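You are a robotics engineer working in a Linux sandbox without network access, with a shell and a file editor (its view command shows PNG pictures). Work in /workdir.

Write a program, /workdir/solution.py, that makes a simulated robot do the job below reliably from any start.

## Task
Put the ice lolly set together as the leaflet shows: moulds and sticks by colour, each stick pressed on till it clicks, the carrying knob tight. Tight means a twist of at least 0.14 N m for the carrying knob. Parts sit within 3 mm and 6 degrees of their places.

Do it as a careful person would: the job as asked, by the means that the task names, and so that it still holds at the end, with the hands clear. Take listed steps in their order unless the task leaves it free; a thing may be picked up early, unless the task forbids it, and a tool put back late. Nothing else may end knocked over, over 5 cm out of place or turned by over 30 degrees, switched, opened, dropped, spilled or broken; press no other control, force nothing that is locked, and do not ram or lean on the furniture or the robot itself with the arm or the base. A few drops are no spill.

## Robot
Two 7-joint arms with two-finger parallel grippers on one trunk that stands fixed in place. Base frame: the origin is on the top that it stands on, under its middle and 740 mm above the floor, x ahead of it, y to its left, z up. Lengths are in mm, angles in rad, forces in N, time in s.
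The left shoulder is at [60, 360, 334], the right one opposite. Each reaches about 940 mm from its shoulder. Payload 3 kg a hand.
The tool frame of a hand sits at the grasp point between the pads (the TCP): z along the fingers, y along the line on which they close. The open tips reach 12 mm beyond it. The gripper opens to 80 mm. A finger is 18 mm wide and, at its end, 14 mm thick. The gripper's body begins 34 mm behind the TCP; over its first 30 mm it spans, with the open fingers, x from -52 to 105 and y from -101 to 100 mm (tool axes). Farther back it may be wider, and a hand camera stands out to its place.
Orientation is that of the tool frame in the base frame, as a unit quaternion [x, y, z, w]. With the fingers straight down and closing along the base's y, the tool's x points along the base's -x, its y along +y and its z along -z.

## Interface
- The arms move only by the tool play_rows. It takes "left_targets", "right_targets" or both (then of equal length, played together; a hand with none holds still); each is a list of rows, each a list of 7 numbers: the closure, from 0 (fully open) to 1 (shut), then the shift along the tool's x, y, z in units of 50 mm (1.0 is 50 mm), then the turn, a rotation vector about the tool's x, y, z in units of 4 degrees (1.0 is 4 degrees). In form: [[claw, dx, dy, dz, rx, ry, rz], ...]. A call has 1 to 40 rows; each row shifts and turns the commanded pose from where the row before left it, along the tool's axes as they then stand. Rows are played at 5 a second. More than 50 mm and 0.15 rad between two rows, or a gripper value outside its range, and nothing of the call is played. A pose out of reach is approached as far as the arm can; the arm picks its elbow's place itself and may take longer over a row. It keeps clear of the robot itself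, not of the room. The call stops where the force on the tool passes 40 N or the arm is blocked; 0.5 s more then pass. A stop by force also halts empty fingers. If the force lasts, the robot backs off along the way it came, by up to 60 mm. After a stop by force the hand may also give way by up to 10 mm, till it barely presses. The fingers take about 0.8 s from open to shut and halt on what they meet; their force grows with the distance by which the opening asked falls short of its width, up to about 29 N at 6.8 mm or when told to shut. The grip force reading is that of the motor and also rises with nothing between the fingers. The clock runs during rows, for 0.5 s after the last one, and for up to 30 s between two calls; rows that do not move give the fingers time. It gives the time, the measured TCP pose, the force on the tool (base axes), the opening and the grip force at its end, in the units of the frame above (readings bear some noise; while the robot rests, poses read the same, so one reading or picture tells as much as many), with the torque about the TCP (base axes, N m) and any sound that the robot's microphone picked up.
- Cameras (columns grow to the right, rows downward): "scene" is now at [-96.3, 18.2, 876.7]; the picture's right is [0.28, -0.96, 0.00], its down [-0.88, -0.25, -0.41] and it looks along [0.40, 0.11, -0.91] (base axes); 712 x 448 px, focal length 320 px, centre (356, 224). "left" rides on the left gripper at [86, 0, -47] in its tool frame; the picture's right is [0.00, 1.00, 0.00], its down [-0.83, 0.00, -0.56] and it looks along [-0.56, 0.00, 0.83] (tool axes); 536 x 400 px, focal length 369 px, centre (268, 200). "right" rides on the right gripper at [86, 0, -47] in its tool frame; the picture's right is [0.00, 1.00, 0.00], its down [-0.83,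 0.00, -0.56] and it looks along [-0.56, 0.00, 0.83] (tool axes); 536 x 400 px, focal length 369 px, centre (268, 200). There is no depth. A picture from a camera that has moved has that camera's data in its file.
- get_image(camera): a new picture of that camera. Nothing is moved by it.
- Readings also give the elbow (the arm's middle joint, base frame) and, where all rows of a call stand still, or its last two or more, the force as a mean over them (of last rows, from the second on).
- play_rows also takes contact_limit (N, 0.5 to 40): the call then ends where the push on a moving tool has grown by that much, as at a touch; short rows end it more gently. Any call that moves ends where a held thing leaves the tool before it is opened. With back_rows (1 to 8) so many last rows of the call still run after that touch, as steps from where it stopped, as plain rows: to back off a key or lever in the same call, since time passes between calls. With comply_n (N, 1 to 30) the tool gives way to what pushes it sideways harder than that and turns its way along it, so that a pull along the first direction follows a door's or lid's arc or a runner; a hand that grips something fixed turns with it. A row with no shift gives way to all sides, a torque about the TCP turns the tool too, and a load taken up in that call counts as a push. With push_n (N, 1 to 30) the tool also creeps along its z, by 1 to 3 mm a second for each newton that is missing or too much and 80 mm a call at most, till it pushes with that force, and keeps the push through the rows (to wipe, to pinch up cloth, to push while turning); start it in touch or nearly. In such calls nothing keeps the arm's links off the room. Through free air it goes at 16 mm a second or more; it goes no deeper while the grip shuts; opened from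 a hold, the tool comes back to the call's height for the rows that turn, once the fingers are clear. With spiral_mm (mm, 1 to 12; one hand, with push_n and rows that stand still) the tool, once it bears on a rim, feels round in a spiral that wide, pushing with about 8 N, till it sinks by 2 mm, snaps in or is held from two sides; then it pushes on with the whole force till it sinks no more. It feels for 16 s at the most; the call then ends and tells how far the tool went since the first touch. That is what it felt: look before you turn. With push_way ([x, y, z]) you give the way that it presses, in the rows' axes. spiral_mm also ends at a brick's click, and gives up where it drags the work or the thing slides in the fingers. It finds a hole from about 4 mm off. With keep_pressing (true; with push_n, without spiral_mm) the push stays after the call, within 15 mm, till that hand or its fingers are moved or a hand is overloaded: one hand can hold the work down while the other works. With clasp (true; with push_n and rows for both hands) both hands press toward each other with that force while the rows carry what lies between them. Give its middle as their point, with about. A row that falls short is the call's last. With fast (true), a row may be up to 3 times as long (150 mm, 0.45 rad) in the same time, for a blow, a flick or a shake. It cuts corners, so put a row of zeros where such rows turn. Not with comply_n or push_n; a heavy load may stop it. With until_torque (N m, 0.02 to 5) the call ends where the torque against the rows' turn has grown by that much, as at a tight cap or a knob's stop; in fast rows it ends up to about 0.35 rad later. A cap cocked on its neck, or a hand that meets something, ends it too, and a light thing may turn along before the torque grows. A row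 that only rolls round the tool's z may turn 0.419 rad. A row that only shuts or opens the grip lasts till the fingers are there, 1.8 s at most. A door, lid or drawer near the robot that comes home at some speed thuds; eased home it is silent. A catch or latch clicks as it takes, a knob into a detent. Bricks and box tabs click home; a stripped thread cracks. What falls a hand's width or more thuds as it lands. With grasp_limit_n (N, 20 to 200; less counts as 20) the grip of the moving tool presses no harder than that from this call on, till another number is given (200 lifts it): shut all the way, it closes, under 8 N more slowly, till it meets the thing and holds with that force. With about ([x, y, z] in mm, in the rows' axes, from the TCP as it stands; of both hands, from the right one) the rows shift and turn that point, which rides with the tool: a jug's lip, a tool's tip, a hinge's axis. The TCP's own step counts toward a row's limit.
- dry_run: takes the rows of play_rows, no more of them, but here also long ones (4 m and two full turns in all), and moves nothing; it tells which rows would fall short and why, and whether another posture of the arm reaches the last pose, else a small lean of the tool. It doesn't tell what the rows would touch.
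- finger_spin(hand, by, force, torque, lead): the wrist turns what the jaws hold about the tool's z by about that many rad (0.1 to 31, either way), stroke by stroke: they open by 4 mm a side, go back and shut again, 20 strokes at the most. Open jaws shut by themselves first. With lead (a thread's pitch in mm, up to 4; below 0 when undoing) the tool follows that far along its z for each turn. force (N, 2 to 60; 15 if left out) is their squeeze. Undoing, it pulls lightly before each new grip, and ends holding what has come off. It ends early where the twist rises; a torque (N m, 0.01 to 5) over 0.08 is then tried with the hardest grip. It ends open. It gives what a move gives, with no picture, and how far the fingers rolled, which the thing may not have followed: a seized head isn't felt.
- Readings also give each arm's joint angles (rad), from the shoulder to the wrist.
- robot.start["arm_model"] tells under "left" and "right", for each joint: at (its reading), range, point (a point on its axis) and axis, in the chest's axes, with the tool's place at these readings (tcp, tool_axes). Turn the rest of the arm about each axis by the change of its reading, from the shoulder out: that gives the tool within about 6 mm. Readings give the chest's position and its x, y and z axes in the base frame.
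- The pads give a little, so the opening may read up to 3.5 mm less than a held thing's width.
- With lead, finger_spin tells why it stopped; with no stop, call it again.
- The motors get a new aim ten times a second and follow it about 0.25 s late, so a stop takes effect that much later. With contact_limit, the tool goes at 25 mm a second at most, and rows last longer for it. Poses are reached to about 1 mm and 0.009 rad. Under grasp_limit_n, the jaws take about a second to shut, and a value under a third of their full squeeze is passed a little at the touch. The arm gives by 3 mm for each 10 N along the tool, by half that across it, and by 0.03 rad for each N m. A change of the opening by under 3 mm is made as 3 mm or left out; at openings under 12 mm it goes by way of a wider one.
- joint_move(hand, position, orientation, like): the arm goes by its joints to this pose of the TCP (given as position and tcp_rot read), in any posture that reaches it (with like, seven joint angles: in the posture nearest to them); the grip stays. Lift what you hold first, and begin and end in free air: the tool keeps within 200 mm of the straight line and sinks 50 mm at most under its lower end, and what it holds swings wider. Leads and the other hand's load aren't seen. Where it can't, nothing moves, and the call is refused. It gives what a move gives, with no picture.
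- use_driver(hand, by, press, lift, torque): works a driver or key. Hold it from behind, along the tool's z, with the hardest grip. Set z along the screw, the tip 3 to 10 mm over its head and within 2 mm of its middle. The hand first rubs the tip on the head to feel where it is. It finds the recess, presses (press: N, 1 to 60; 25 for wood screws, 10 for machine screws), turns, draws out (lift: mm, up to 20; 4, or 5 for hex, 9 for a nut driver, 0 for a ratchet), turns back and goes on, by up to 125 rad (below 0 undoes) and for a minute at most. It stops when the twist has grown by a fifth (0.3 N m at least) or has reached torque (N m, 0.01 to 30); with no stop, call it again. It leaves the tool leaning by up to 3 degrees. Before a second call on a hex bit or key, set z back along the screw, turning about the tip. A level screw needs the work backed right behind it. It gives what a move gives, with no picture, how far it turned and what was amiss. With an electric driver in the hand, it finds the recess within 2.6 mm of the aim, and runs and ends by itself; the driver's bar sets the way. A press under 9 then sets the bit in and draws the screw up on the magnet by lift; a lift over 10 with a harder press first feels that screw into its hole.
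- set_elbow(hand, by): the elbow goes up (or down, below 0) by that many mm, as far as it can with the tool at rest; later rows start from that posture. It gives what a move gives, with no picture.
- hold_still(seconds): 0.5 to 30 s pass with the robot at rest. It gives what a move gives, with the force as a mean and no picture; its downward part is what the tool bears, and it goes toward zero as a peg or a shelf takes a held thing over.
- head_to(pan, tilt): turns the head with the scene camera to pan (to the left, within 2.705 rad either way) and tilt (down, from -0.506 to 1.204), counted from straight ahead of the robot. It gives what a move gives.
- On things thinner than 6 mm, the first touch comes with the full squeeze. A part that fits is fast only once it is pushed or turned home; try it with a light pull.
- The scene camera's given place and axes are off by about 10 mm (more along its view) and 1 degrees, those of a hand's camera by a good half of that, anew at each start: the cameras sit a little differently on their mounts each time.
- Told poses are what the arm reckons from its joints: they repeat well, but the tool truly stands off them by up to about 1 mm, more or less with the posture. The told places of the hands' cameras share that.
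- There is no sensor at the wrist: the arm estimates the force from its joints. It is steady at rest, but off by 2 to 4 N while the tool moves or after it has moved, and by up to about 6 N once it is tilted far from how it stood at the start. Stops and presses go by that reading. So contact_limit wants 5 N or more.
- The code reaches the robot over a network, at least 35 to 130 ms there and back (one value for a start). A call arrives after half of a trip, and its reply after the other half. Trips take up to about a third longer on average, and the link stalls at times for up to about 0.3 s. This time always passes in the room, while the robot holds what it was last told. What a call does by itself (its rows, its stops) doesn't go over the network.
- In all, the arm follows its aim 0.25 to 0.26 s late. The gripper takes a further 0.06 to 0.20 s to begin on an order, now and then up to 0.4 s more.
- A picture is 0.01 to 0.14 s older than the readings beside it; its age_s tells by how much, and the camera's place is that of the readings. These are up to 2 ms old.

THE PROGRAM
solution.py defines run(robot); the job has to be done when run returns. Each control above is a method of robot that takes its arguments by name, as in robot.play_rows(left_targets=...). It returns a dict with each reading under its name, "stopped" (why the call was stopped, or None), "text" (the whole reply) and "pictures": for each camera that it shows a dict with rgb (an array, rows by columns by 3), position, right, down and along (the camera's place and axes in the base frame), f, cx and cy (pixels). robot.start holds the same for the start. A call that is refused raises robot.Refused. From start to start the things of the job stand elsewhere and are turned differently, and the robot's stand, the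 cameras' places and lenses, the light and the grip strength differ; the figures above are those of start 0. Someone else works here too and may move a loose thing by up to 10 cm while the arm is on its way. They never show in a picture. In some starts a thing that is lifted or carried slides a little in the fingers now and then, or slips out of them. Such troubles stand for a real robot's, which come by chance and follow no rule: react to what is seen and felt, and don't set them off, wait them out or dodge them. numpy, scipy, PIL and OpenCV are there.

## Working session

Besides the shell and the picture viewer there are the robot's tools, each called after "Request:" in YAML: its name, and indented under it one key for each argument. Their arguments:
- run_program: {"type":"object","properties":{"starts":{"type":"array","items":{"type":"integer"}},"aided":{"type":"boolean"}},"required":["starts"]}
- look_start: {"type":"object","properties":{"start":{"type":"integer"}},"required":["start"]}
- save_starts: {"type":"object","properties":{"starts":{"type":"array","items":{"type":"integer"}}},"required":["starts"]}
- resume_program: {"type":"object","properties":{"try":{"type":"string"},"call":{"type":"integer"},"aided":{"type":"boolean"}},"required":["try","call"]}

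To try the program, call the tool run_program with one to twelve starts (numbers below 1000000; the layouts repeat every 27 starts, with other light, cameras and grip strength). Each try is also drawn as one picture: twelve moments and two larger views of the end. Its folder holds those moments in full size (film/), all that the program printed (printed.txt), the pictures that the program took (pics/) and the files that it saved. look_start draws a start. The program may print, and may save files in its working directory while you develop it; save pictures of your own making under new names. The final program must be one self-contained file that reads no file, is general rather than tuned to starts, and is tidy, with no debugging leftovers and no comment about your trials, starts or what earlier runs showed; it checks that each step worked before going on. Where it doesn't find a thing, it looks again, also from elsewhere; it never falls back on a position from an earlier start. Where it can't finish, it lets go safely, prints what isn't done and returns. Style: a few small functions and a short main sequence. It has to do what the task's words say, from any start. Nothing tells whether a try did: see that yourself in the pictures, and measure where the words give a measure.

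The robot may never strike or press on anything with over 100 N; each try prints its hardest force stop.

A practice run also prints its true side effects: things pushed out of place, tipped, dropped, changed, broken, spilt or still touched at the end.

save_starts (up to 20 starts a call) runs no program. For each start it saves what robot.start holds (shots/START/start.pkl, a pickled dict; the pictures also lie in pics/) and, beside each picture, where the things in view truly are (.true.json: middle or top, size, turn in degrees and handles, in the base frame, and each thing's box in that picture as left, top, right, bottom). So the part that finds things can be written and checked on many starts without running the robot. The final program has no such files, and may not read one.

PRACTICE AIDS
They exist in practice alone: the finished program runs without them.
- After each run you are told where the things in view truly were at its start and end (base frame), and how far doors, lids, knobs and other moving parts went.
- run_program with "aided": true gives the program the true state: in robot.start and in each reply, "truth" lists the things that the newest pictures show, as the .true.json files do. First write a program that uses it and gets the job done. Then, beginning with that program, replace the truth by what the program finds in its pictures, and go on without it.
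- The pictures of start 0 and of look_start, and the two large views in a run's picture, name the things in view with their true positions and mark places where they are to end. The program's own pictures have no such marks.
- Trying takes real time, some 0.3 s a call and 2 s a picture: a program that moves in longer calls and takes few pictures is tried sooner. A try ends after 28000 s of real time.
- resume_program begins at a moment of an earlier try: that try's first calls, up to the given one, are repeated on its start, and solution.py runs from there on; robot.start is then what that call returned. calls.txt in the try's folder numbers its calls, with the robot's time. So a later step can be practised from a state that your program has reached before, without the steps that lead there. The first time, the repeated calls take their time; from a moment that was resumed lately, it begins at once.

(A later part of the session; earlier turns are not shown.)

Request:
run_program:
  starts: [28,33,36,38,45,48]
  aided: true

```text
start 28: the program crashed; ended at 19 s after 15 calls; force stops 0; side effects: none; picture: runs/039_start28/film.png
truly, at the start (base frame, mm): ice lolly stand middle [358.0, 39.0, 32.0], turned -165.0 degrees; red lolly mould middle [406.0, 310.0, 42.0], turned -89.0 degrees; yellow lolly mould middle [326.0, 380.0, 42.0], turned -89.0 degrees; green lolly mould middle [327.0, 240.0, 42.0], turned -89.0 degrees; blue lolly mould middle [407.0, 240.0, 42.0], turned -89.0 degrees; purple lolly mould middle [406.0, 380.0, 42.0], turned -89.0 degrees; white lolly mould middle [326.0, 310.0, 42.0], turned -89.0 degrees; red lolly stick middle [364.0, -259.0, 46.0], turned -94.0 degrees; yellow lolly stick middle [452.0,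 -124.0, 46.0], turned -94.0 degrees; green lolly stick middle [368.0, -189.0, 46.0], turned -94.0 degrees; blue lolly stick middle [373.0, -119.0, 46.0], turned -94.0 degrees; purple lolly stick middle [448.0, -194.0, 46.0], turned -94.0 degrees; white lolly stick middle [444.0, -264.0, 46.0], turned -94.0 degrees; carrying knob middle [476.0, 344.0, 31.0], turned 151.0 degrees; bread crumbs canister middle [850.0, -100.0, 285.0], turned 19.0 degrees; rice vinegar bottle middle [850.0, 250.0, 320.0], turned -11.0 degrees
truly, at the end (base frame, mm): ice lolly stand middle [358.0, 39.0, 32.0], turned -165.0 degrees; red lolly mould middle [406.0, 310.0, 42.0], turned -89.0 degrees; yellow lolly mould middle [326.0, 380.0, 42.0], turned -89.0 degrees; green lolly mould middle [327.0, 240.0, 42.0], turned -89.0 degrees; blue lolly mould middle [407.0, 240.0, 42.0], turned -89.0 degrees; purple lolly mould middle [406.0, 380.0, 42.0], turned -89.0 degrees; white lolly mould middle [326.0, 310.0, 42.0], turned -89.0 degrees; red lolly stick middle [364.0, -259.0, 46.0], turned -94.0 degrees; yellow lolly stick middle [452.0, -124.0, 46.0], turned -94.0 degrees; green lolly stick middle [368.0, -189.0, 46.0], turned -94.0 degrees; blue lolly stick middle [373.0, -119.0, 46.0], turned -94.0 degrees; purple lolly stick middle [448.0, -194.0, 46.0], turned -94.0 degrees; white lolly stick middle [444.0, -264.0, 46.0], turned -94.0 degrees; carrying knob middle [476.0, 344.0, 31.0], turned 151.0 degrees; ice lolly set leaflet middle [615.0, 60.0, 133.0], turned -90.0 degrees; stick holder middle [408.0, -192.0, 22.0], turned -94.0 degrees
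le "solution.py", line 1694, in run
    done = any(attempt(assemble, arms, table) for _ in range(ATTEMPTS))
  File "solution.py", line 1694, in <genexpr>
    done = any(attempt(assemble, arms, table) for _ in range(ATTEMPTS))
               ~~~~~~~^^^^^^^^^^^^^^^^^^^^^^^
  File "solution.py", line 1683, in attempt
    step(arms, table)
    ~~~~^^^^^^^^^^^^^
  File "solution.py", line 1746, in g
    try: r = f(*a, **k)
             ~^^^^^^^^^
  File "solution.py", line 1655, in assemble
    survey(arms, table)
    ~~~~~~^^^^^^^^^^^^^
  File "solution.py", line 1746, in g
    try: r = f(*a, **k)
             ~^^^^^^^^^
  File "solution.py", line 1162, in survey
    views += seen if arm.camera.calibrated else calibrate(arm, table, seen)
                                                ~~~~~~~~~^^^^^^^^^^^^^^^^^^
  File "solution.py", line 1746, in g
    try: r = f(*a, **k)
             ~^^^^^^^^^
  File "solution.py", line 1116, in calibrate
    find_leaflet(table, volume)
    ~~~~~~~~~~~~^^^^^^^^^^^^^^^
  File "solution.py", line 1102, in find_leaflet
    table.leaflet = find_block("leaflet", volume, [])
                    ~~~~~~~~~~^^^^^^^^^^^^^^^^^^^^^^^
  File "solution.py", line 1751, in g
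    if after and (r is not None or name != 'plan_push'): log(name, '->', after(r, *a, **k), f'({t:.0f}s)' if t > 2 else '')
                                                         ~~~^^^^^^^^^^^^^^^^^^^^^^^^^^^^^^^^^^^^^^^^^^^^^^^^^^^^^^^^^^^^^^^
  File "solution.py", line 1705, in log
    def log(*a): print(f"[{_S['n']:3d} {_S['t']:5.0f}]", *a, file=_LOG, flush=True)
                 ~~~~~^^^^^^^^^^^^^^^^^^^^^^^^^^^^^^^^^^^^^^^^^^^^^^^^^^^^^^^^^^^^^
TypeError: print() got an unexpected keyword argument 'file'

During handling of the above exception, another exception occurred:

Traceback (most recent call last):
  File "solution.py", line 1795, in run
    except Exception: log(_tb.format_exc()); print('CRASH ' + _tb.format_exc().splitlines()[-1])
                      ~~~^^^^^^^^^^^^^^^^^^
  File "solution.py", line 1705, in log
    def log(*a): print(f"[{_S['n']:3d} {_S['t']:5.0f}]", *a, file=_LOG, flush=True)
                 ~~~~~^^^^^^^^^^^^^^^^^^^^^^^^^^^^^^^^^^^^^^^^^^^^^^^^^^^^^^^^^^^^^
TypeError: print() got an unexpected keyword argument 'file'

start 33: the program crashed; ended at 18 s after 14 calls; force stops 0; side effects: none; picture: runs/039_start33/film.png
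truly, at the start (base frame, mm): ice lolly stand middle [307.0, 62.0, 32.0], turned 170.0 degrees; red lolly mould middle [349.0, 309.0, 42.0], turned -87.0 degrees; yellow lolly mould middle [265.0, 375.0, 42.0], turned -87.0 degrees; green lolly mould middle [272.0, 236.0, 42.0], turned -87.0 degrees; blue lolly mould middle [352.0, 240.0, 42.0], turned -87.0 degrees; purple lolly mould middle [345.0, 379.0, 42.0], turned -87.0 degrees; white lolly mould middle [269.0, 306.0, 42.0], turned -87.0 degrees; red lolly stick middle [300.0, -240.0, 46.0], turned -90.0 degrees; yellow lolly stick middle [380.0, -100.0, 46.0], turned -90.0 degrees; green lolly stick middle [300.0, -170.0, 46.0], turned -90.0 degrees; blue lolly stick middle [257.0, -100.0, 45.0], turned 111.0 degrees; purple lolly stick middle [380.0, -170.0, 46.0], turned -90.0 degrees; white lolly stick middle [469.0, -327.0, 24.0], turned -68.0 degrees; carrying knob middle [406.0, 270.0, 34.0], turned 169.0 degrees; ice lolly set leaflet middle [565.0, 60.0, 133.0], turned -90.0 degrees; bread crumbs canister middle [800.0, -100.0, 285.0], turned 19.0 degrees
truly, at the end (base frame, mm): ice lolly stand middle [307.0, 62.0, 32.0], turned 170.0 degrees; red lolly mould middle [349.0, 309.0, 42.0], turned -87.0 degrees; yellow lolly mould middle [265.0, 375.0, 42.0], turned -87.0 degrees; green lolly mould middle [272.0, 236.0, 42.0], turned -87.0 degrees; blue lolly mould middle [352.0, 240.0, 42.0], turned -87.0 degrees; purple lolly mould middle [345.0, 379.0, 42.0], turned -87.0 degrees; white lolly mould middle [269.0, 306.0, 42.0], turned -87.0 degrees; red lolly stick middle [300.0, -240.0, 46.0], turned -90.0 degrees; yellow lolly stick middle [380.0, -100.0, 46.0], turned -90.0 degrees;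 green lolly stick middle [300.0, -170.0, 46.0], turned -90.0 degrees; blue lolly stick middle [257.0, -100.0, 45.0], turned 111.0 degrees; purple lolly stick middle [380.0, -170.0, 46.0], turned -90.0 degrees; white lolly stick middle [469.0, -327.0, 24.0], turned -68.0 degrees; carrying knob middle [406.0, 270.0, 34.0], turned 169.0 degrees; ice lolly set leaflet middle [565.0, 60.0, 133.0], turned -90.0 degrees; stick holder middle [340.0, -170.0, 22.0], turned -90.0 degrees
le "solution.py", line 1694, in run
    done = any(attempt(assemble, arms, table) for _ in range(ATTEMPTS))
  File "solution.py", line 1694, in <genexpr>
    done = any(attempt(assemble, arms, table) for _ in range(ATTEMPTS))
               ~~~~~~~^^^^^^^^^^^^^^^^^^^^^^^
  File "solution.py", line 1683, in attempt
    step(arms, table)
    ~~~~^^^^^^^^^^^^^
  File "solution.py", line 1746, in g
    try: r = f(*a, **k)
             ~^^^^^^^^^
  File "solution.py", line 1655, in assemble
    survey(arms, table)
    ~~~~~~^^^^^^^^^^^^^
  File "solution.py", line 1746, in g
    try: r = f(*a, **k)
             ~^^^^^^^^^
  File "solution.py", line 1162, in survey
    views += seen if arm.camera.calibrated else calibrate(arm, table, seen)
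                                                ~~~~~~~~~^^^^^^^^^^^^^^^^^^
  File "solution.py", line 1746, in g
    try: r = f(*a, **k)
             ~^^^^^^^^^
  File "solution.py", line 1116, in calibrate
    find_leaflet(table, volume)
    ~~~~~~~~~~~~^^^^^^^^^^^^^^^
  File "solution.py", line 1102, in find_leaflet
    table.leaflet = find_block("leaflet", volume, [])
                    ~~~~~~~~~~^^^^^^^^^^^^^^^^^^^^^^^
  File "solution.py", line 1751, in g
    if after and (r is not None or name != 'plan_push'): log(name, '->', after(r, *a, **k), f'({t:.0f}s)' if t > 2 else '')
                                                         ~~~^^^^^^^^^^^^^^^^^^^^^^^^^^^^^^^^^^^^^^^^^^^^^^^^^^^^^^^^^^^^^^^
  File "solution.py", line 1705, in log
    def log(*a): print(f"[{_S['n']:3d} {_S['t']:5.0f}]", *a, file=_LOG, flush=True)
                 ~~~~~^^^^^^^^^^^^^^^^^^^^^^^^^^^^^^^^^^^^^^^^^^^^^^^^^^^^^^^^^^^^^
TypeError: print() got an unexpected keyword argument 'file'

During handling of the above exception, another exception occurred:

Traceback (most recent call last):
  File "solution.py", line 1795, in run
    except Exception: log(_tb.format_exc()); print('CRASH ' + _tb.format_exc().splitlines()[-1])
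                      ~~~^^^^^^^^^^^^^^^^^^
  File "solution.py", line 1705, in log
    def log(*a): print(f"[{_S['n']:3d} {_S['t']:5.0f}]", *a, file=_LOG, flush=True)
                 ~~~~~^^^^^^^^^^^^^^^^^^^^^^^^^^^^^^^^^^^^^^^^^^^^^^^^^^^^^^^^^^^^^
TypeError: print() got an unexpected keyword argument 'file'

start 36: the program crashed; ended at 18 s after 14 calls; force stops 0; side effects: none; picture: runs/039_start36/film.png
truly, at the start (base frame, mm): ice lolly stand middle [196.0, 32.0, 32.0], turned 92.0 degrees; red lolly mould middle [286.0, 289.0, 42.0], turned -85.0 degrees; yellow lolly mould middle [200.0, 352.0, 42.0], turned -85.0 degrees; green lolly mould middle [213.0, 212.0, 42.0], turned -85.0 degrees; blue lolly mould middle [292.0, 220.0, 42.0], turned -85.0 degrees; purple lolly mould middle [279.0, 359.0, 42.0], turned -85.0 degrees; white lolly mould middle [206.0, 282.0, 42.0], turned -85.0 degrees; red lolly stick middle [263.0, -289.0, 46.0], turned -90.0 degrees; yellow lolly stick middle [343.0, -149.0, 46.0], turned -90.0 degrees; green lolly stick middle [263.0, -219.0, 46.0], turned -90.0 degrees; blue lolly stick middle [235.0, -110.0, 46.0], turned -113.0 degrees; purple lolly stick middle [343.0, -219.0, 46.0], turned -90.0 degrees; white lolly stick middle [337.0, -334.0, 44.0], turned -28.0 degrees; carrying knob middle [343.0, 351.0, 31.0], turned 162.0 degrees; rice vinegar bottle middle [750.0, 200.0, 320.0], turned -11.0 degrees; bread crumbs canister middle [750.0, -150.0, 285.0], turned 19.0 degrees
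truly, at the end (base frame, mm): ice lolly stand middle [196.0, 32.0, 32.0], turned 92.0 degrees; red lolly mould middle [286.0, 289.0, 42.0], turned -85.0 degrees; yellow lolly mould middle [200.0, 352.0, 42.0], turned -85.0 degrees; green lolly mould middle [213.0, 212.0, 42.0], turned -85.0 degrees; blue lolly mould middle [292.0, 220.0, 42.0], turned -85.0 degrees; purple lolly mould middle [279.0, 359.0, 42.0], turned -85.0 degrees; white lolly mould middle [206.0, 282.0, 42.0], turned -85.0 degrees; red lolly stick middle [263.0, -289.0, 46.0], turned -90.0 degrees; yellow lolly stick middle [343.0, -149.0, 46.0], turned -90.0 degrees; green lolly stick middle [263.0, -219.0, 46.0], turned -90.0 degrees; blue lolly stick middle [235.0, -110.0, 46.0], turned -113.0 degrees; purple lolly stick middle [343.0, -219.0, 46.0], turned -90.0 degrees; white lolly stick middle [337.0, -334.0, 44.0], turned -28.0 degrees; carrying knob middle [343.0, 351.0, 31.0], turned 162.0 degrees; ice lolly set leaflet middle [510.0, -101.0, 133.0], turned -90.0 degrees; bread crumbs canister middle [750.0, -150.0, 285.0], turned 19.0 degrees
le "solution.py", line 1694, in run
    done = any(attempt(assemble, arms, table) for _ in range(ATTEMPTS))
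  File "solution.py", line 1694, in <genexpr>
    done = any(attempt(assemble, arms, table) for _ in range(ATTEMPTS))
               ~~~~~~~^^^^^^^^^^^^^^^^^^^^^^^
  File "solution.py", line 1683, in attempt
    step(arms, table)
    ~~~~^^^^^^^^^^^^^
  File "solution.py", line 1746, in g
    try: r = f(*a, **k)
             ~^^^^^^^^^
  File "solution.py", line 1655, in assemble
    survey(arms, table)
    ~~~~~~^^^^^^^^^^^^^
  File "solution.py", line 1746, in g
    try: r = f(*a, **k)
             ~^^^^^^^^^
  File "solution.py", line 1162, in survey
    views += seen if arm.camera.calibrated else calibrate(arm, table, seen)
                                                ~~~~~~~~~^^^^^^^^^^^^^^^^^^
  File "solution.py", line 1746, in g
    try: r = f(*a, **k)
             ~^^^^^^^^^
  File "solution.py", line 1116, in calibrate
    find_leaflet(table, volume)
    ~~~~~~~~~~~~^^^^^^^^^^^^^^^
  File "solution.py", line 1102, in find_leaflet
    table.leaflet = find_block("leaflet", volume, [])
                    ~~~~~~~~~~^^^^^^^^^^^^^^^^^^^^^^^
  File "solution.py", line 1751, in g
    if after and (r is not None or name != 'plan_push'): log(name, '->', after(r, *a, **k), f'({t:.0f}s)' if t > 2 else '')
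                                                         ~~~^^^^^^^^^^^^^^^^^^^^^^^^^^^^^^^^^^^^^^^^^^^^^^^^^^^^^^^^^^^^^^^
  File "solution.py", line 1705, in log
    def log(*a): print(f"[{_S['n']:3d} {_S['t']:5.0f}]", *a, file=_LOG, flush=True)
                 ~~~~~^^^^^^^^^^^^^^^^^^^^^^^^^^^^^^^^^^^^^^^^^^^^^^^^^^^^^^^^^^^^^
TypeError: print() got an unexpected keyword argument 'file'

During handling of the above exception, another exception occurred:

Traceback (most recent call last):
  File "solution.py", line 1795, in run
    except Exception: log(_tb.format_exc()); print('CRASH ' + _tb.format_exc().splitlines()[-1])
                      ~~~^^^^^^^^^^^^^^^^^^
  File "solution.py", line 1705, in log
    def log(*a): print(f"[{_S['n']:3d} {_S['t']:5.0f}]", *a, file=_LOG, flush=True)
                 ~~~~~^^^^^^^^^^^^^^^^^^^^^^^^^^^^^^^^^^^^^^^^^^^^^^^^^^^^^^^^^^^^^
TypeError: print() got an unexpected keyword argument 'file'

start 38: the program crashed; ended at 17 s after 14 calls; force stops 0; side effects: none; picture: runs/039_start38/film.png
truly, at the start (base frame, mm): ice lolly stand middle [281.0, 127.0, 32.0], turned 90.0 degrees; red lolly mould middle [410.0, 340.0, 42.0], turned -90.0 degrees; yellow lolly mould middle [330.0, 410.0, 42.0], turned -90.0 degrees; green lolly mould middle [330.0, 270.0, 42.0], turned -90.0 degrees; blue lolly mould middle [410.0, 270.0, 42.0], turned -90.0 degrees; purple lolly mould middle [410.0, 410.0, 42.0], turned -90.0 degrees; white lolly mould middle [330.0, 340.0, 42.0], turned -90.0 degrees; red lolly stick middle [455.0, -271.0, 23.0], turned 5.0 degrees; yellow lolly stick middle [475.0, -32.0, 44.0], turned -53.0 degrees; green lolly stick middle [350.0, -120.0, 46.0], turned -90.0 degrees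; blue lolly stick middle [288.0, -11.0, 24.0], turned -175.0 degrees; purple lolly stick middle [430.0, -120.0, 46.0], turned -90.0 degrees; white lolly stick middle [430.0, -190.0, 46.0], turned -90.0 degrees; carrying knob middle [511.0, 370.0, 24.0], turned 58.0 degrees; rice vinegar bottle middle [850.0, 300.0, 320.0], turned -11.0 degrees; mould holder middle [405.0, 340.0, 15.0], turned -90.0 degrees
truly, at the end (base frame, mm): ice lolly stand middle [281.0, 127.0, 32.0], turned 90.0 degrees; red lolly mould middle [410.0, 340.0, 42.0], turned -90.0 degrees; yellow lolly mould middle [330.0, 410.0, 42.0], turned -90.0 degrees; green lolly mould middle [330.0, 270.0, 42.0], turned -90.0 degrees; blue lolly mould middle [410.0, 270.0, 42.0], turned -90.0 degrees; purple lolly mould middle [410.0, 410.0, 42.0], turned -90.0 degrees; white lolly mould middle [330.0, 340.0, 42.0], turned -90.0 degrees; red lolly stick middle [455.0, -271.0, 23.0], turned 5.0 degrees; yellow lolly stick middle [475.0, -32.0, 44.0], turned -53.0 degrees; green lolly stick middle [350.0, -120.0, 46.0], turned -90.0 degrees; blue lolly stick middle [288.0, -11.0, 24.0], turned -175.0 degrees; purple lolly stick middle [430.0, -120.0, 46.0], turned -90.0 degrees; white lolly stick middle [430.0, -190.0, 46.0], turned -90.0 degrees; carrying knob middle [511.0, 370.0, 24.0], turned 58.0 degrees; stick holder middle [390.0, -120.0, 22.0], turned -90.0 degrees; ice lolly set leaflet middle [615.0, 110.0, 133.0], turned -90.0 degrees
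le "solution.py", line 1694, in run
    done = any(attempt(assemble, arms, table) for _ in range(ATTEMPTS))
  File "solution.py", line 1694, in <genexpr>
    done = any(attempt(assemble, arms, table) for _ in range(ATTEMPTS))
               ~~~~~~~^^^^^^^^^^^^^^^^^^^^^^^
  File "solution.py", line 1683, in attempt
    step(arms, table)
    ~~~~^^^^^^^^^^^^^
  File "solution.py", line 1746, in g
    try: r = f(*a, **k)
             ~^^^^^^^^^
  File "solution.py", line 1655, in assemble
    survey(arms, table)
    ~~~~~~^^^^^^^^^^^^^
  File "solution.py", line 1746, in g
    try: r = f(*a, **k)
             ~^^^^^^^^^
  File "solution.py", line 1162, in survey
    views += seen if arm.camera.calibrated else calibrate(arm, table, seen)
                                                ~~~~~~~~~^^^^^^^^^^^^^^^^^^
  File "solution.py", line 1746, in g
    try: r = f(*a, **k)
             ~^^^^^^^^^
  File "solution.py", line 1116, in calibrate
    find_leaflet(table, volume)
    ~~~~~~~~~~~~^^^^^^^^^^^^^^^
  File "solution.py", line 1102, in find_leaflet
    table.leaflet = find_block("leaflet", volume, [])
                    ~~~~~~~~~~^^^^^^^^^^^^^^^^^^^^^^^
  File "solution.py", line 1751, in g
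    if after and (r is not None or name != 'plan_push'): log(name, '->', after(r, *a, **k), f'({t:.0f}s)' if t > 2 else '')
                                                         ~~~^^^^^^^^^^^^^^^^^^^^^^^^^^^^^^^^^^^^^^^^^^^^^^^^^^^^^^^^^^^^^^^
  File "solution.py", line 1705, in log
    def log(*a): print(f"[{_S['n']:3d} {_S['t']:5.0f}]", *a, file=_LOG, flush=True)
                 ~~~~~^^^^^^^^^^^^^^^^^^^^^^^^^^^^^^^^^^^^^^^^^^^^^^^^^^^^^^^^^^^^^
TypeError: print() got an unexpected keyword argument 'file'

During handling of the above exception, another exception occurred:

Traceback (most recent call last):
  File "solution.py", line 1795, in run
    except Exception: log(_tb.format_exc()); print('CRASH ' + _tb.format_exc().splitlines()[-1])
                      ~~~^^^^^^^^^^^^^^^^^^
  File "solution.py", line 1705, in log
    def log(*a): print(f"[{_S['n']:3d} {_S['t']:5.0f}]", *a, file=_LOG, flush=True)
                 ~~~~~^^^^^^^^^^^^^^^^^^^^^^^^^^^^^^^^^^^^^^^^^^^^^^^^^^^^^^^^^^^^^
TypeError: print() got an unexpected keyword argument 'file'

start 45: the program crashed; ended at 18 s after 14 calls; force stops 0; side effects: none; picture: runs/039_start45/film.png
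truly, at the start (base frame, mm): ice lolly stand middle [278.0, -44.0, 32.0], turned -84.0 degrees; red lolly mould middle [349.0, 224.0, 42.0], turned -95.0 degrees; yellow lolly mould middle [276.0, 301.0, 42.0], turned -95.0 degrees; green lolly mould middle [263.0, 161.0, 42.0], turned -95.0 degrees; blue lolly mould middle [343.0, 154.0, 42.0], turned -95.0 degrees; purple lolly mould middle [355.0, 293.0, 42.0], turned -95.0 degrees; white lolly mould middle [269.0, 231.0, 42.0], turned -95.0 degrees; red lolly stick middle [202.0, -343.0, 18.0], turned 73.0 degrees; yellow lolly stick middle [380.0, -200.0, 46.0], turned -90.0 degrees; green lolly stick middle [300.0, -270.0, 46.0], turned -90.0 degrees; blue lolly stick middle [300.0, -200.0, 46.0], turned -90.0 degrees; purple lolly stick middle [380.0, -270.0, 46.0], turned -90.0 degrees; white lolly stick middle [422.0, -439.0, 24.0], turned -27.0 degrees; carrying knob middle [427.0, 259.0, 31.0], turned 130.0 degrees; rice vinegar bottle middle [800.0, 150.0, 320.0], turned -11.0 degrees; ice lolly set leaflet middle [565.0, -40.0, 133.0], turned -90.0 degrees
truly, at the end (base frame, mm): ice lolly stand middle [278.0, -44.0, 32.0], turned -84.0 degrees; red lolly mould middle [349.0, 224.0, 42.0], turned -95.0 degrees; yellow lolly mould middle [276.0, 301.0, 42.0], turned -95.0 degrees; green lolly mould middle [263.0, 161.0, 42.0], turned -95.0 degrees; blue lolly mould middle [343.0, 154.0, 42.0], turned -95.0 degrees; purple lolly mould middle [355.0, 293.0, 42.0], turned -95.0 degrees; white lolly mould middle [269.0, 231.0, 42.0], turned -95.0 degrees; red lolly stick middle [202.0, -343.0, 18.0], turned 73.0 degrees; yellow lolly stick middle [380.0, -200.0, 46.0], turned -90.0 degrees; green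 lolly stick middle [300.0, -270.0, 46.0], turned -90.0 degrees; blue lolly stick middle [300.0, -200.0, 46.0], turned -90.0 degrees; purple lolly stick middle [380.0, -270.0, 46.0], turned -90.0 degrees; white lolly stick middle [422.0, -439.0, 24.0], turned -27.0 degrees; carrying knob middle [427.0, 259.0, 31.0], turned 130.0 degrees; ice lolly set leaflet middle [565.0, -40.0, 133.0], turned -90.0 degrees
le "solution.py", line 1694, in run
    done = any(attempt(assemble, arms, table) for _ in range(ATTEMPTS))
  File "solution.py", line 1694, in <genexpr>
    done = any(attempt(assemble, arms, table) for _ in range(ATTEMPTS))
               ~~~~~~~^^^^^^^^^^^^^^^^^^^^^^^
  File "solution.py", line 1683, in attempt
    step(arms, table)
    ~~~~^^^^^^^^^^^^^
  File "solution.py", line 1746, in g
    try: r = f(*a, **k)
             ~^^^^^^^^^
  File "solution.py", line 1655, in assemble
    survey(arms, table)
    ~~~~~~^^^^^^^^^^^^^
  File "solution.py", line 1746, in g
    try: r = f(*a, **k)
             ~^^^^^^^^^
  File "solution.py", line 1162, in survey
    views += seen if arm.camera.calibrated else calibrate(arm, table, seen)
                                                ~~~~~~~~~^^^^^^^^^^^^^^^^^^
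  File "solution.py", line 1746, in g
    try: r = f(*a, **k)
             ~^^^^^^^^^
  File "solution.py", line 1116, in calibrate
    find_leaflet(table, volume)
    ~~~~~~~~~~~~^^^^^^^^^^^^^^^
  File "solution.py", line 1102, in find_leaflet
    table.leaflet = find_block("leaflet", volume, [])
                    ~~~~~~~~~~^^^^^^^^^^^^^^^^^^^^^^^
  File "solution.py", line 1751, in g
    if after and (r is not None or name != 'plan_push'): log(name, '->', after(r, *a, **k), f'({t:.0f}s)' if t > 2 else '')
                                                         ~~~^^^^^^^^^^^^^^^^^^^^^^^^^^^^^^^^^^^^^^^^^^^^^^^^^^^^^^^^^^^^^^^
  File "solution.py", line 1705, in log
    def log(*a): print(f"[{_S['n']:3d} {_S['t']:5.0f}]", *a, file=_LOG, flush=True)
                 ~~~~~^^^^^^^^^^^^^^^^^^^^^^^^^^^^^^^^^^^^^^^^^^^^^^^^^^^^^^^^^^^^^
TypeError: print() got an unexpected keyword argument 'file'

During handling of the above exception, another exception occurred:

Traceback (most recent call last):
  File "solution.py", line 1795, in run
    except Exception: log(_tb.format_exc()); print('CRASH ' + _tb.format_exc().splitlines()[-1])
                      ~~~^^^^^^^^^^^^^^^^^^
  File "solution.py", line 1705, in log
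    def log(*a): print(f"[{_S['n']:3d} {_S['t']:5.0f}]", *a, file=_LOG, flush=True)
                 ~~~~~^^^^^^^^^^^^^^^^^^^^^^^^^^^^^^^^^^^^^^^^^^^^^^^^^^^^^^^^^^^^^
TypeError: print() got an unexpected keyword argument 'file'

start 48: the program crashed; ended at 19 s after 15 calls; force stops 0; side effects: none; picture: runs/039_start48/film.png
truly, at the start (base frame, mm): ice lolly stand middle [206.0, 70.0, 32.0], turned -79.0 degrees; red lolly mould middle [293.0, 291.0, 42.0], turned -90.0 degrees; yellow lolly mould middle [213.0, 360.0, 42.0], turned -90.0 degrees; green lolly mould middle [214.0, 220.0, 42.0], turned -90.0 degrees; blue lolly mould middle [294.0, 221.0, 42.0], turned -90.0 degrees; purple lolly mould middle [293.0, 361.0, 42.0], turned -90.0 degrees; white lolly mould middle [213.0, 290.0, 42.0], turned -90.0 degrees; red lolly stick middle [186.0, -291.0, 23.0], turned -168.0 degrees; yellow lolly stick middle [330.0, -100.0, 46.0], turned -90.0 degrees; green lolly stick middle [250.0, -170.0, 46.0], turned -90.0 degrees; blue lolly stick middle [250.0, -100.0, 46.0], turned -90.0 degrees; purple lolly stick middle [330.0, -170.0, 46.0], turned -90.0 degrees; white lolly stick middle [330.0, -240.0, 46.0], turned -90.0 degrees; carrying knob middle [361.0, 336.0, 31.0], turned 22.0 degrees; bread crumbs canister middle [750.0, -100.0, 285.0], turned 19.0 degrees; rice vinegar bottle middle [750.0, 250.0, 320.0], turned -11.0 degrees
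truly, at the end (base frame, mm): ice lolly stand middle [206.0, 70.0, 32.0], turned -79.0 degrees; red lolly mould middle [293.0, 291.0, 42.0], turned -90.0 degrees; yellow lolly mould middle [213.0, 360.0, 42.0], turned -90.0 degrees; green lolly mould middle [214.0, 220.0, 42.0], turned -90.0 degrees; blue lolly mould middle [294.0, 221.0, 42.0], turned -90.0 degrees; purple lolly mould middle [293.0, 361.0, 42.0], turned -90.0 degrees; white lolly mould middle [213.0, 290.0, 42.0], turned -90.0 degrees; red lolly stick middle [186.0, -291.0, 23.0], turned -168.0 degrees; yellow lolly stick middle [330.0, -100.0, 46.0], turned -90.0 degrees; green lolly stick middle [250.0, -170.0, 46.0], turned -90.0 degrees; blue lolly stick middle [250.0, -100.0, 46.0], turned -90.0 degrees; purple lolly stick middle [330.0, -170.0, 46.0], turned -90.0 degrees; white lolly stick middle [330.0, -240.0, 46.0], turned -90.0 degrees; carrying knob middle [361.0, 336.0, 31.0], turned 22.0 degrees; ice lolly set leaflet middle [511.0, 33.0, 133.0], turned -90.0 degrees; bread crumbs canister middle [750.0, -100.0, 285.0], turned 19.0 degrees
le "solution.py", line 1694, in run
    done = any(attempt(assemble, arms, table) for _ in range(ATTEMPTS))
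  File "solution.py", line 1694, in <genexpr>
    done = any(attempt(assemble, arms, table) for _ in range(ATTEMPTS))
               ~~~~~~~^^^^^^^^^^^^^^^^^^^^^^^
  File "solution.py", line 1683, in attempt
    step(arms, table)
    ~~~~^^^^^^^^^^^^^
  File "solution.py", line 1746, in g
    try: r = f(*a, **k)
             ~^^^^^^^^^
  File "solution.py", line 1655, in assemble
    survey(arms, table)
    ~~~~~~^^^^^^^^^^^^^
  File "solution.py", line 1746, in g
    try: r = f(*a, **k)
             ~^^^^^^^^^
  File "solution.py", line 1162, in survey
    views += seen if arm.camera.calibrated else calibrate(arm, table, seen)
                                                ~~~~~~~~~^^^^^^^^^^^^^^^^^^
  File "solution.py", line 1746, in g
    try: r = f(*a, **k)
             ~^^^^^^^^^
  File "solution.py", line 1116, in calibrate
    find_leaflet(table, volume)
    ~~~~~~~~~~~~^^^^^^^^^^^^^^^
  File "solution.py", line 1102, in find_leaflet
    table.leaflet = find_block("leaflet", volume, [])
                    ~~~~~~~~~~^^^^^^^^^^^^^^^^^^^^^^^
  File "solution.py", line 1751, in g
    if after and (r is not None or name != 'plan_push'): log(name, '->', after(r, *a, **k), f'({t:.0f}s)' if t > 2 else '')
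                                                         ~~~^^^^^^^^^^^^^^^^^^^^^^^^^^^^^^^^^^^^^^^^^^^^^^^^^^^^^^^^^^^^^^^
  File "solution.py", line 1705, in log
    def log(*a): print(f"[{_S['n']:3d} {_S['t']:5.0f}]", *a, file=_LOG, flush=True)
                 ~~~~~^^^^^^^^^^^^^^^^^^^^^^^^^^^^^^^^^^^^^^^^^^^^^^^^^^^^^^^^^^^^^
TypeError: print() got an unexpected keyword argument 'file'

During handling of the above exception, another exception occurred:

Traceback (most recent call last):
  File "solution.py", line 1795, in run
    except Exception: log(_tb.format_exc()); print('CRASH ' + _tb.format_exc().splitlines()[-1])
                      ~~~^^^^^^^^^^^^^^^^^^
  File "solution.py", line 1705, in log
    def log(*a): print(f"[{_S['n']:3d} {_S['t']:5.0f}]", *a, file=_LOG, flush=True)
                 ~~~~~^^^^^^^^^^^^^^^^^^^^^^^^^^^^^^^^^^^^^^^^^^^^^^^^^^^^^^^^^^^^^
TypeError: print() got an unexpected keyword argument 'file'
```

```bash
cd /workdir; cat devlog.py; echo ------; cat drop_part.py; echo -----; cat build.sh; wc -l src/*
```

```text
# ================= development wrapper =================
import time as _time, traceback as _tb, pickle as _pk
np.set_printoptions(linewidth=200, precision=1, suppress=True)
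_LOG = open('log.txt', 'w')
_S = dict(t=0, n=0, truth={}, pics=0)
def log(*a): print(f"[{_S['n']:3d} {_S['t']:5.0f}]", *a, file=_LOG, flush=True)
def _tname(p): return 'carrying knob' if p.kind == 'knob' else f'{p.colour} lolly {p.kind}'
def _vs(p):
    s = f'{p.name} mid {p.middle} tilt {angle(p.axis, UP):.1f}'
    t = _S['truth'].get(_tname(p))
    return s + (f" | err {p.middle - t['centre']} true tilt {t['tilt']}" if t else '')
class _Proxy:
    def __init__(s, r): s._r, s.start, s.Refused = r, r.start, r.Refused
    def __getattr__(s, name):
        f = getattr(s._r, name)
        def g(**k):
            cpu, t0 = _time.process_time() - _S.get('cpu', 0), _S['t']
            try: r = f(**k)
            except s.Refused as e:
                log('   REFUSED', name, k.get('hand'), np.round(k.get('position', 0)), np.array(k.get('like')), 'from', _S.get('q' + str(k.get('hand'))), str(e)[:30]); _S['ref'] = 1; raise
            _S['cpu'] = _time.process_time()
            if name == 'joint_move' and 'q' + k['hand'] in _S and not _S.get('ref') and not _S.get('img'):
                q0, q1 = _S['q' + k['hand']], np.array(r[k['hand'] + '_joint angles'])
                excess = r['t'] - t0 - cpu - 1 - 1.27 * abs(q1 - q0).max()
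                off = abs(q1 - k['like'])
                if excess > 0.9 or off[[1, 3, 4, 5, 6]].max() > 0.25 or off.max() > 0.6: log('   DETOUR', k['hand'], f'{excess:.1f} cpu {cpu:.1f}', q0, q1, 'like', np.array(k['like']))
            _S['ref'] = 0; _S['img'] = name == 'get_image' and 't' not in r
            for _s in ('left', 'right'):
                if _s + '_joint angles' in r: _S['q' + _s] = np.array(r[_s + '_joint angles'])
            _S['n'] += 1; _S['t'] = r.get('t', _S['t'])
            if 'truth' in r and name == 'get_image':
                _S['truth'] = {t['name']: t for t in (r['truth']['things'] if isinstance(r['truth'], dict) else r['truth'])}
            if name == 'get_image': return r
            side = k.get('hand') or ('left' if 'left_targets' in k else 'right')
            opts = {a: b for a, b in k.items() if a not in ('left_targets', 'right_targets', 'hand', 'position', 'orientation', 'like', 'push_way')}
            if name != 'hold_still' and 'keep_pressing' not in k and (r.get('stopped') or r.get('heard') or 'push_n' in k or name == 'finger_spin' or _VERBOSE):
                log('   ', name, side, opts, np.array(r[side + '_position']), 'gap', r[side + '_finger_gap'], 'F', np.array(r[side + '_force']), r.get('stopped') or '', r.get('heard') or '')
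                if name == 'finger_spin' or 'spiral_mm' in k: log('      ', {a: b for a, b in r.items() if not a.startswith(('left', 'right', 'chest', 'head', 'text', 'pictures', 'truth', 'stopped'))})
            return r
        return g
_VERBOSE = False
def _wrap(name, before=None, after=None):
    f = globals()[name]
    def g(*a, **k):
        t = _time.process_time()
        if before: log(name, before(*a, **k))
        try: r = f(*a, **k)
        except Setback as e:
            if not hasattr(e, 'seen'): e.seen = 1; log('!!', name, e)
            raise
        t = _time.process_time() - t
        if after and (r is not None or name != 'plan_push'): log(name, '->', after(r, *a, **k), f'({t:.0f}s)' if t > 2 else '')
        return r
    globals()[name] = g
def _stand(s):
    t = _S['truth'].get('ice lolly stand')
    return f'{s.foot} {s.yaw % 360:.1f}' + (f" | err {(s.foot - t['centre'])[:2]} {(s.yaw - t['yaw'] + 180) % 360 - 180:.1f}" if t else '')
_wrap('calibrate', None, lambda r, arm, table, v: f'{arm.side} {arm.camera.error} stand {_stand(table.stand)}')
_wrap('take_stock', None, lambda r, arms, table, v, l: f'missing {r} stand {_stand(table.stand)} ' + ''.join(f"\n      {p.name} {p.middle} {angle(p.axis, UP):.0f}" for p in table.loose.values() if _VERBOSE or angle(p.axis, UP) > 8))
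_wrap('advance', lambda arms, table, key: f'======== {key}')
_wrap('choose_grasp', None, lambda g, *a, **k: g and f'{g.arm.side} h{g.height} pitch {g.pitch} d{g.depth} open {g.opening:.0f} cost {g.cost:.1f} z {g.hover.axes[:, 2] * 10}')
_wrap('see_again', None, lambda p, *a, **k: _vs(p) + f" score {_S['score']:.2f}")
_wrap('see_stand', None, lambda s, *a, **k: _stand(s) + f" edges {_S['edges']:.2f}")
_wrap('close_on', None, lambda r, g, p: f'gap {g.arm.gap} at {g.arm.measured[0]} q {g.arm.posture}')
_wrap('see_held', None, lambda r, arm, *a: f"held {arm.held.foot} {arm.held.axis * 57.3} scores {_S['last']:.2f} {_S['score']:.2f} {_vs(r)}")
_wrap('press', None, lambda r, arm, *a, **k: f'{r} foot z {arm.load().foot[2]:.1f}')
_wrap('hand_over', lambda g, *a: g.side, lambda r, *a: f"score {_S['score']:.2f} {_vs(_S['part'])}")
_wrap('check_seat', None, lambda r, table, key, v: f"{key in table.fitted} score {_S['score']:.2f} {_vs(_S['part'])}")
_wrap('last_turn', None, lambda r, *a: f'{r:.2f}')
_wrap('find_block', None, lambda r, *a: f'{r.kind} {r.foot} {r.yaw:.0f}')
for _n in ('inspect', 'take', 'put_in', 'survey', 'tighten', 'stand_back', 'start_part', 'set_down', 'assemble', 'clear_away'): _wrap(_n)
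_match, _refine = match, refine
import sys as _sys, dataclasses as _dc
_CASES = []
def _plain(x):
    if isinstance(x, View): return ('View', x.index, x.camera.error.copy(), x.camera.cast, x.fingers.astype(np.float32))
    if _dc.is_dataclass(x): return (type(x).__name__, {f.name: getattr(x, f.name) for f in _dc.fields(x)})
    if isinstance(x, list): return [_plain(y) for y in x]
    return x
def _keep(fn, a, k, r):
    who = _sys._getframe(2).f_code.co_name
    if who not in ('find_part', 'match', 'find_block'):
        _CASES.append(dict(fn=fn, who=who, n=_S['n'], a=_plain(list(a)), k={x: _plain(y) for x, y in k.items()}, r=_plain(list(r)), truth=dict(_S['truth'])))
def match(*a, **k):
    _S['last'] = _S.get('score'); _S['score'], _S['part'] = r = _match(*a, **k); _keep('match', a, k, r); return r
def refine(*a, **k):
    r = _refine(*a, **k); _S['edges'] = r[1]; _keep('refine', a, k, r); return r
_look = Arm.look
def _look2(self, **k):
    v = _look(self, **k); v.index = _S['pics']; _S['pics'] += 1; return v
Arm.look = _look2
_run = run
def run(robot):
    t = _time.process_time()
    try: _run(_Proxy(robot))
    except Exception: log(_tb.format_exc()); print('CRASH ' + _tb.format_exc().splitlines()[-1])
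    _pk.dump(_CASES, open('cases.pkl', 'wb'))
    log('end, cpu', round(_time.process_time() - t))
------

# ---- forced drops (stress test of the recovery)
ATTEMPTS = 40
_take0, _aim0 = take, aim
_D = dict(n=0, later=False, rng=None)
def _drop(arm):
    name = arm.held.name; arm.held = None; _D['n'] += 1
    log('DROP', name, arm.position)
    arm.grip(OPEN); arm.robot.hold_still(seconds=1.5)
    raise Setback('dropped ' + name)
def take(arms, table, key, choices):
    arm = _take0(arms, table, key, choices)
    if _D['rng'] is None: _D['rng'] = np.random.default_rng(int(abs(arms[0].camera.error).sum() * 1000))
    r = _D['rng']; _D['later'] = False
    if len(choices) > 10 and (key[0] == 'knob' and _D.setdefault('k', 0) < 2 or r.random() < 0.4 and _D['n'] < 6):
        if key[0] == 'knob': _D['k'] += 1
        if r.random() < 0.3: _D['later'] = True
        else:
            arm.line(arm.position + UP * r.uniform(70, 100))
            arm.line(arm.position + np.append(r.uniform(-15, 15, 2), 0), turn(r.uniform(-1, 1, 3) * [1, 1, 0], 8) @ arm.axes)
            _drop(arm)
    return arm
def aim(arm, table, height, stand_checked=False):
    if _D['later']:
        _D['later'] = False
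        arm.line(arm.position + np.append(_D['rng'].uniform(-25, 25, 2), 0))
        _drop(arm)
    return _aim0(arm, table, height, stand_checked)

_print, _SB = print, []
def print(text):
    if text.startswith('setback'):
        _SB.append(text[9:]); log('##', text)
        if len(_SB) > 5 and len(set(_SB[-6:])) == 1 or _D.get('nopush', 0) > 1: raise RuntimeError('stuck: ' + _SB[-1])
    else: _print(text[:60], '| drops', _D['n'], 'setbacks', len(_SB))
_push0 = push_out
def push_out(arms, table, part):
    n = _S['n']; log('push_out', _vs(part)); _push0(arms, table, part)
    _D['nopush'] = _D.get('nopush', 0) + 1 if n == _S['n'] else 0
_wrap('plan_push', None, lambda r, a, p, s, _: r and f'{r[0].side} {s} z {r[1].axes[:, 2] * 10}')
-----
#!/bin/bash
# build.sh [dev]  -> solution.py
cd /workdir; cat src/[1-9]_*.py > solution.py
[ -n "$1" ] && cat "$1" >> solution.py
python -m py_compile solution.py
  442 src/1_geometry.py
  330 src/2_vision.py
  246 src/3_motion.py
  206 src/4_table.py
  473 src/5_job.py
 1697 total
```

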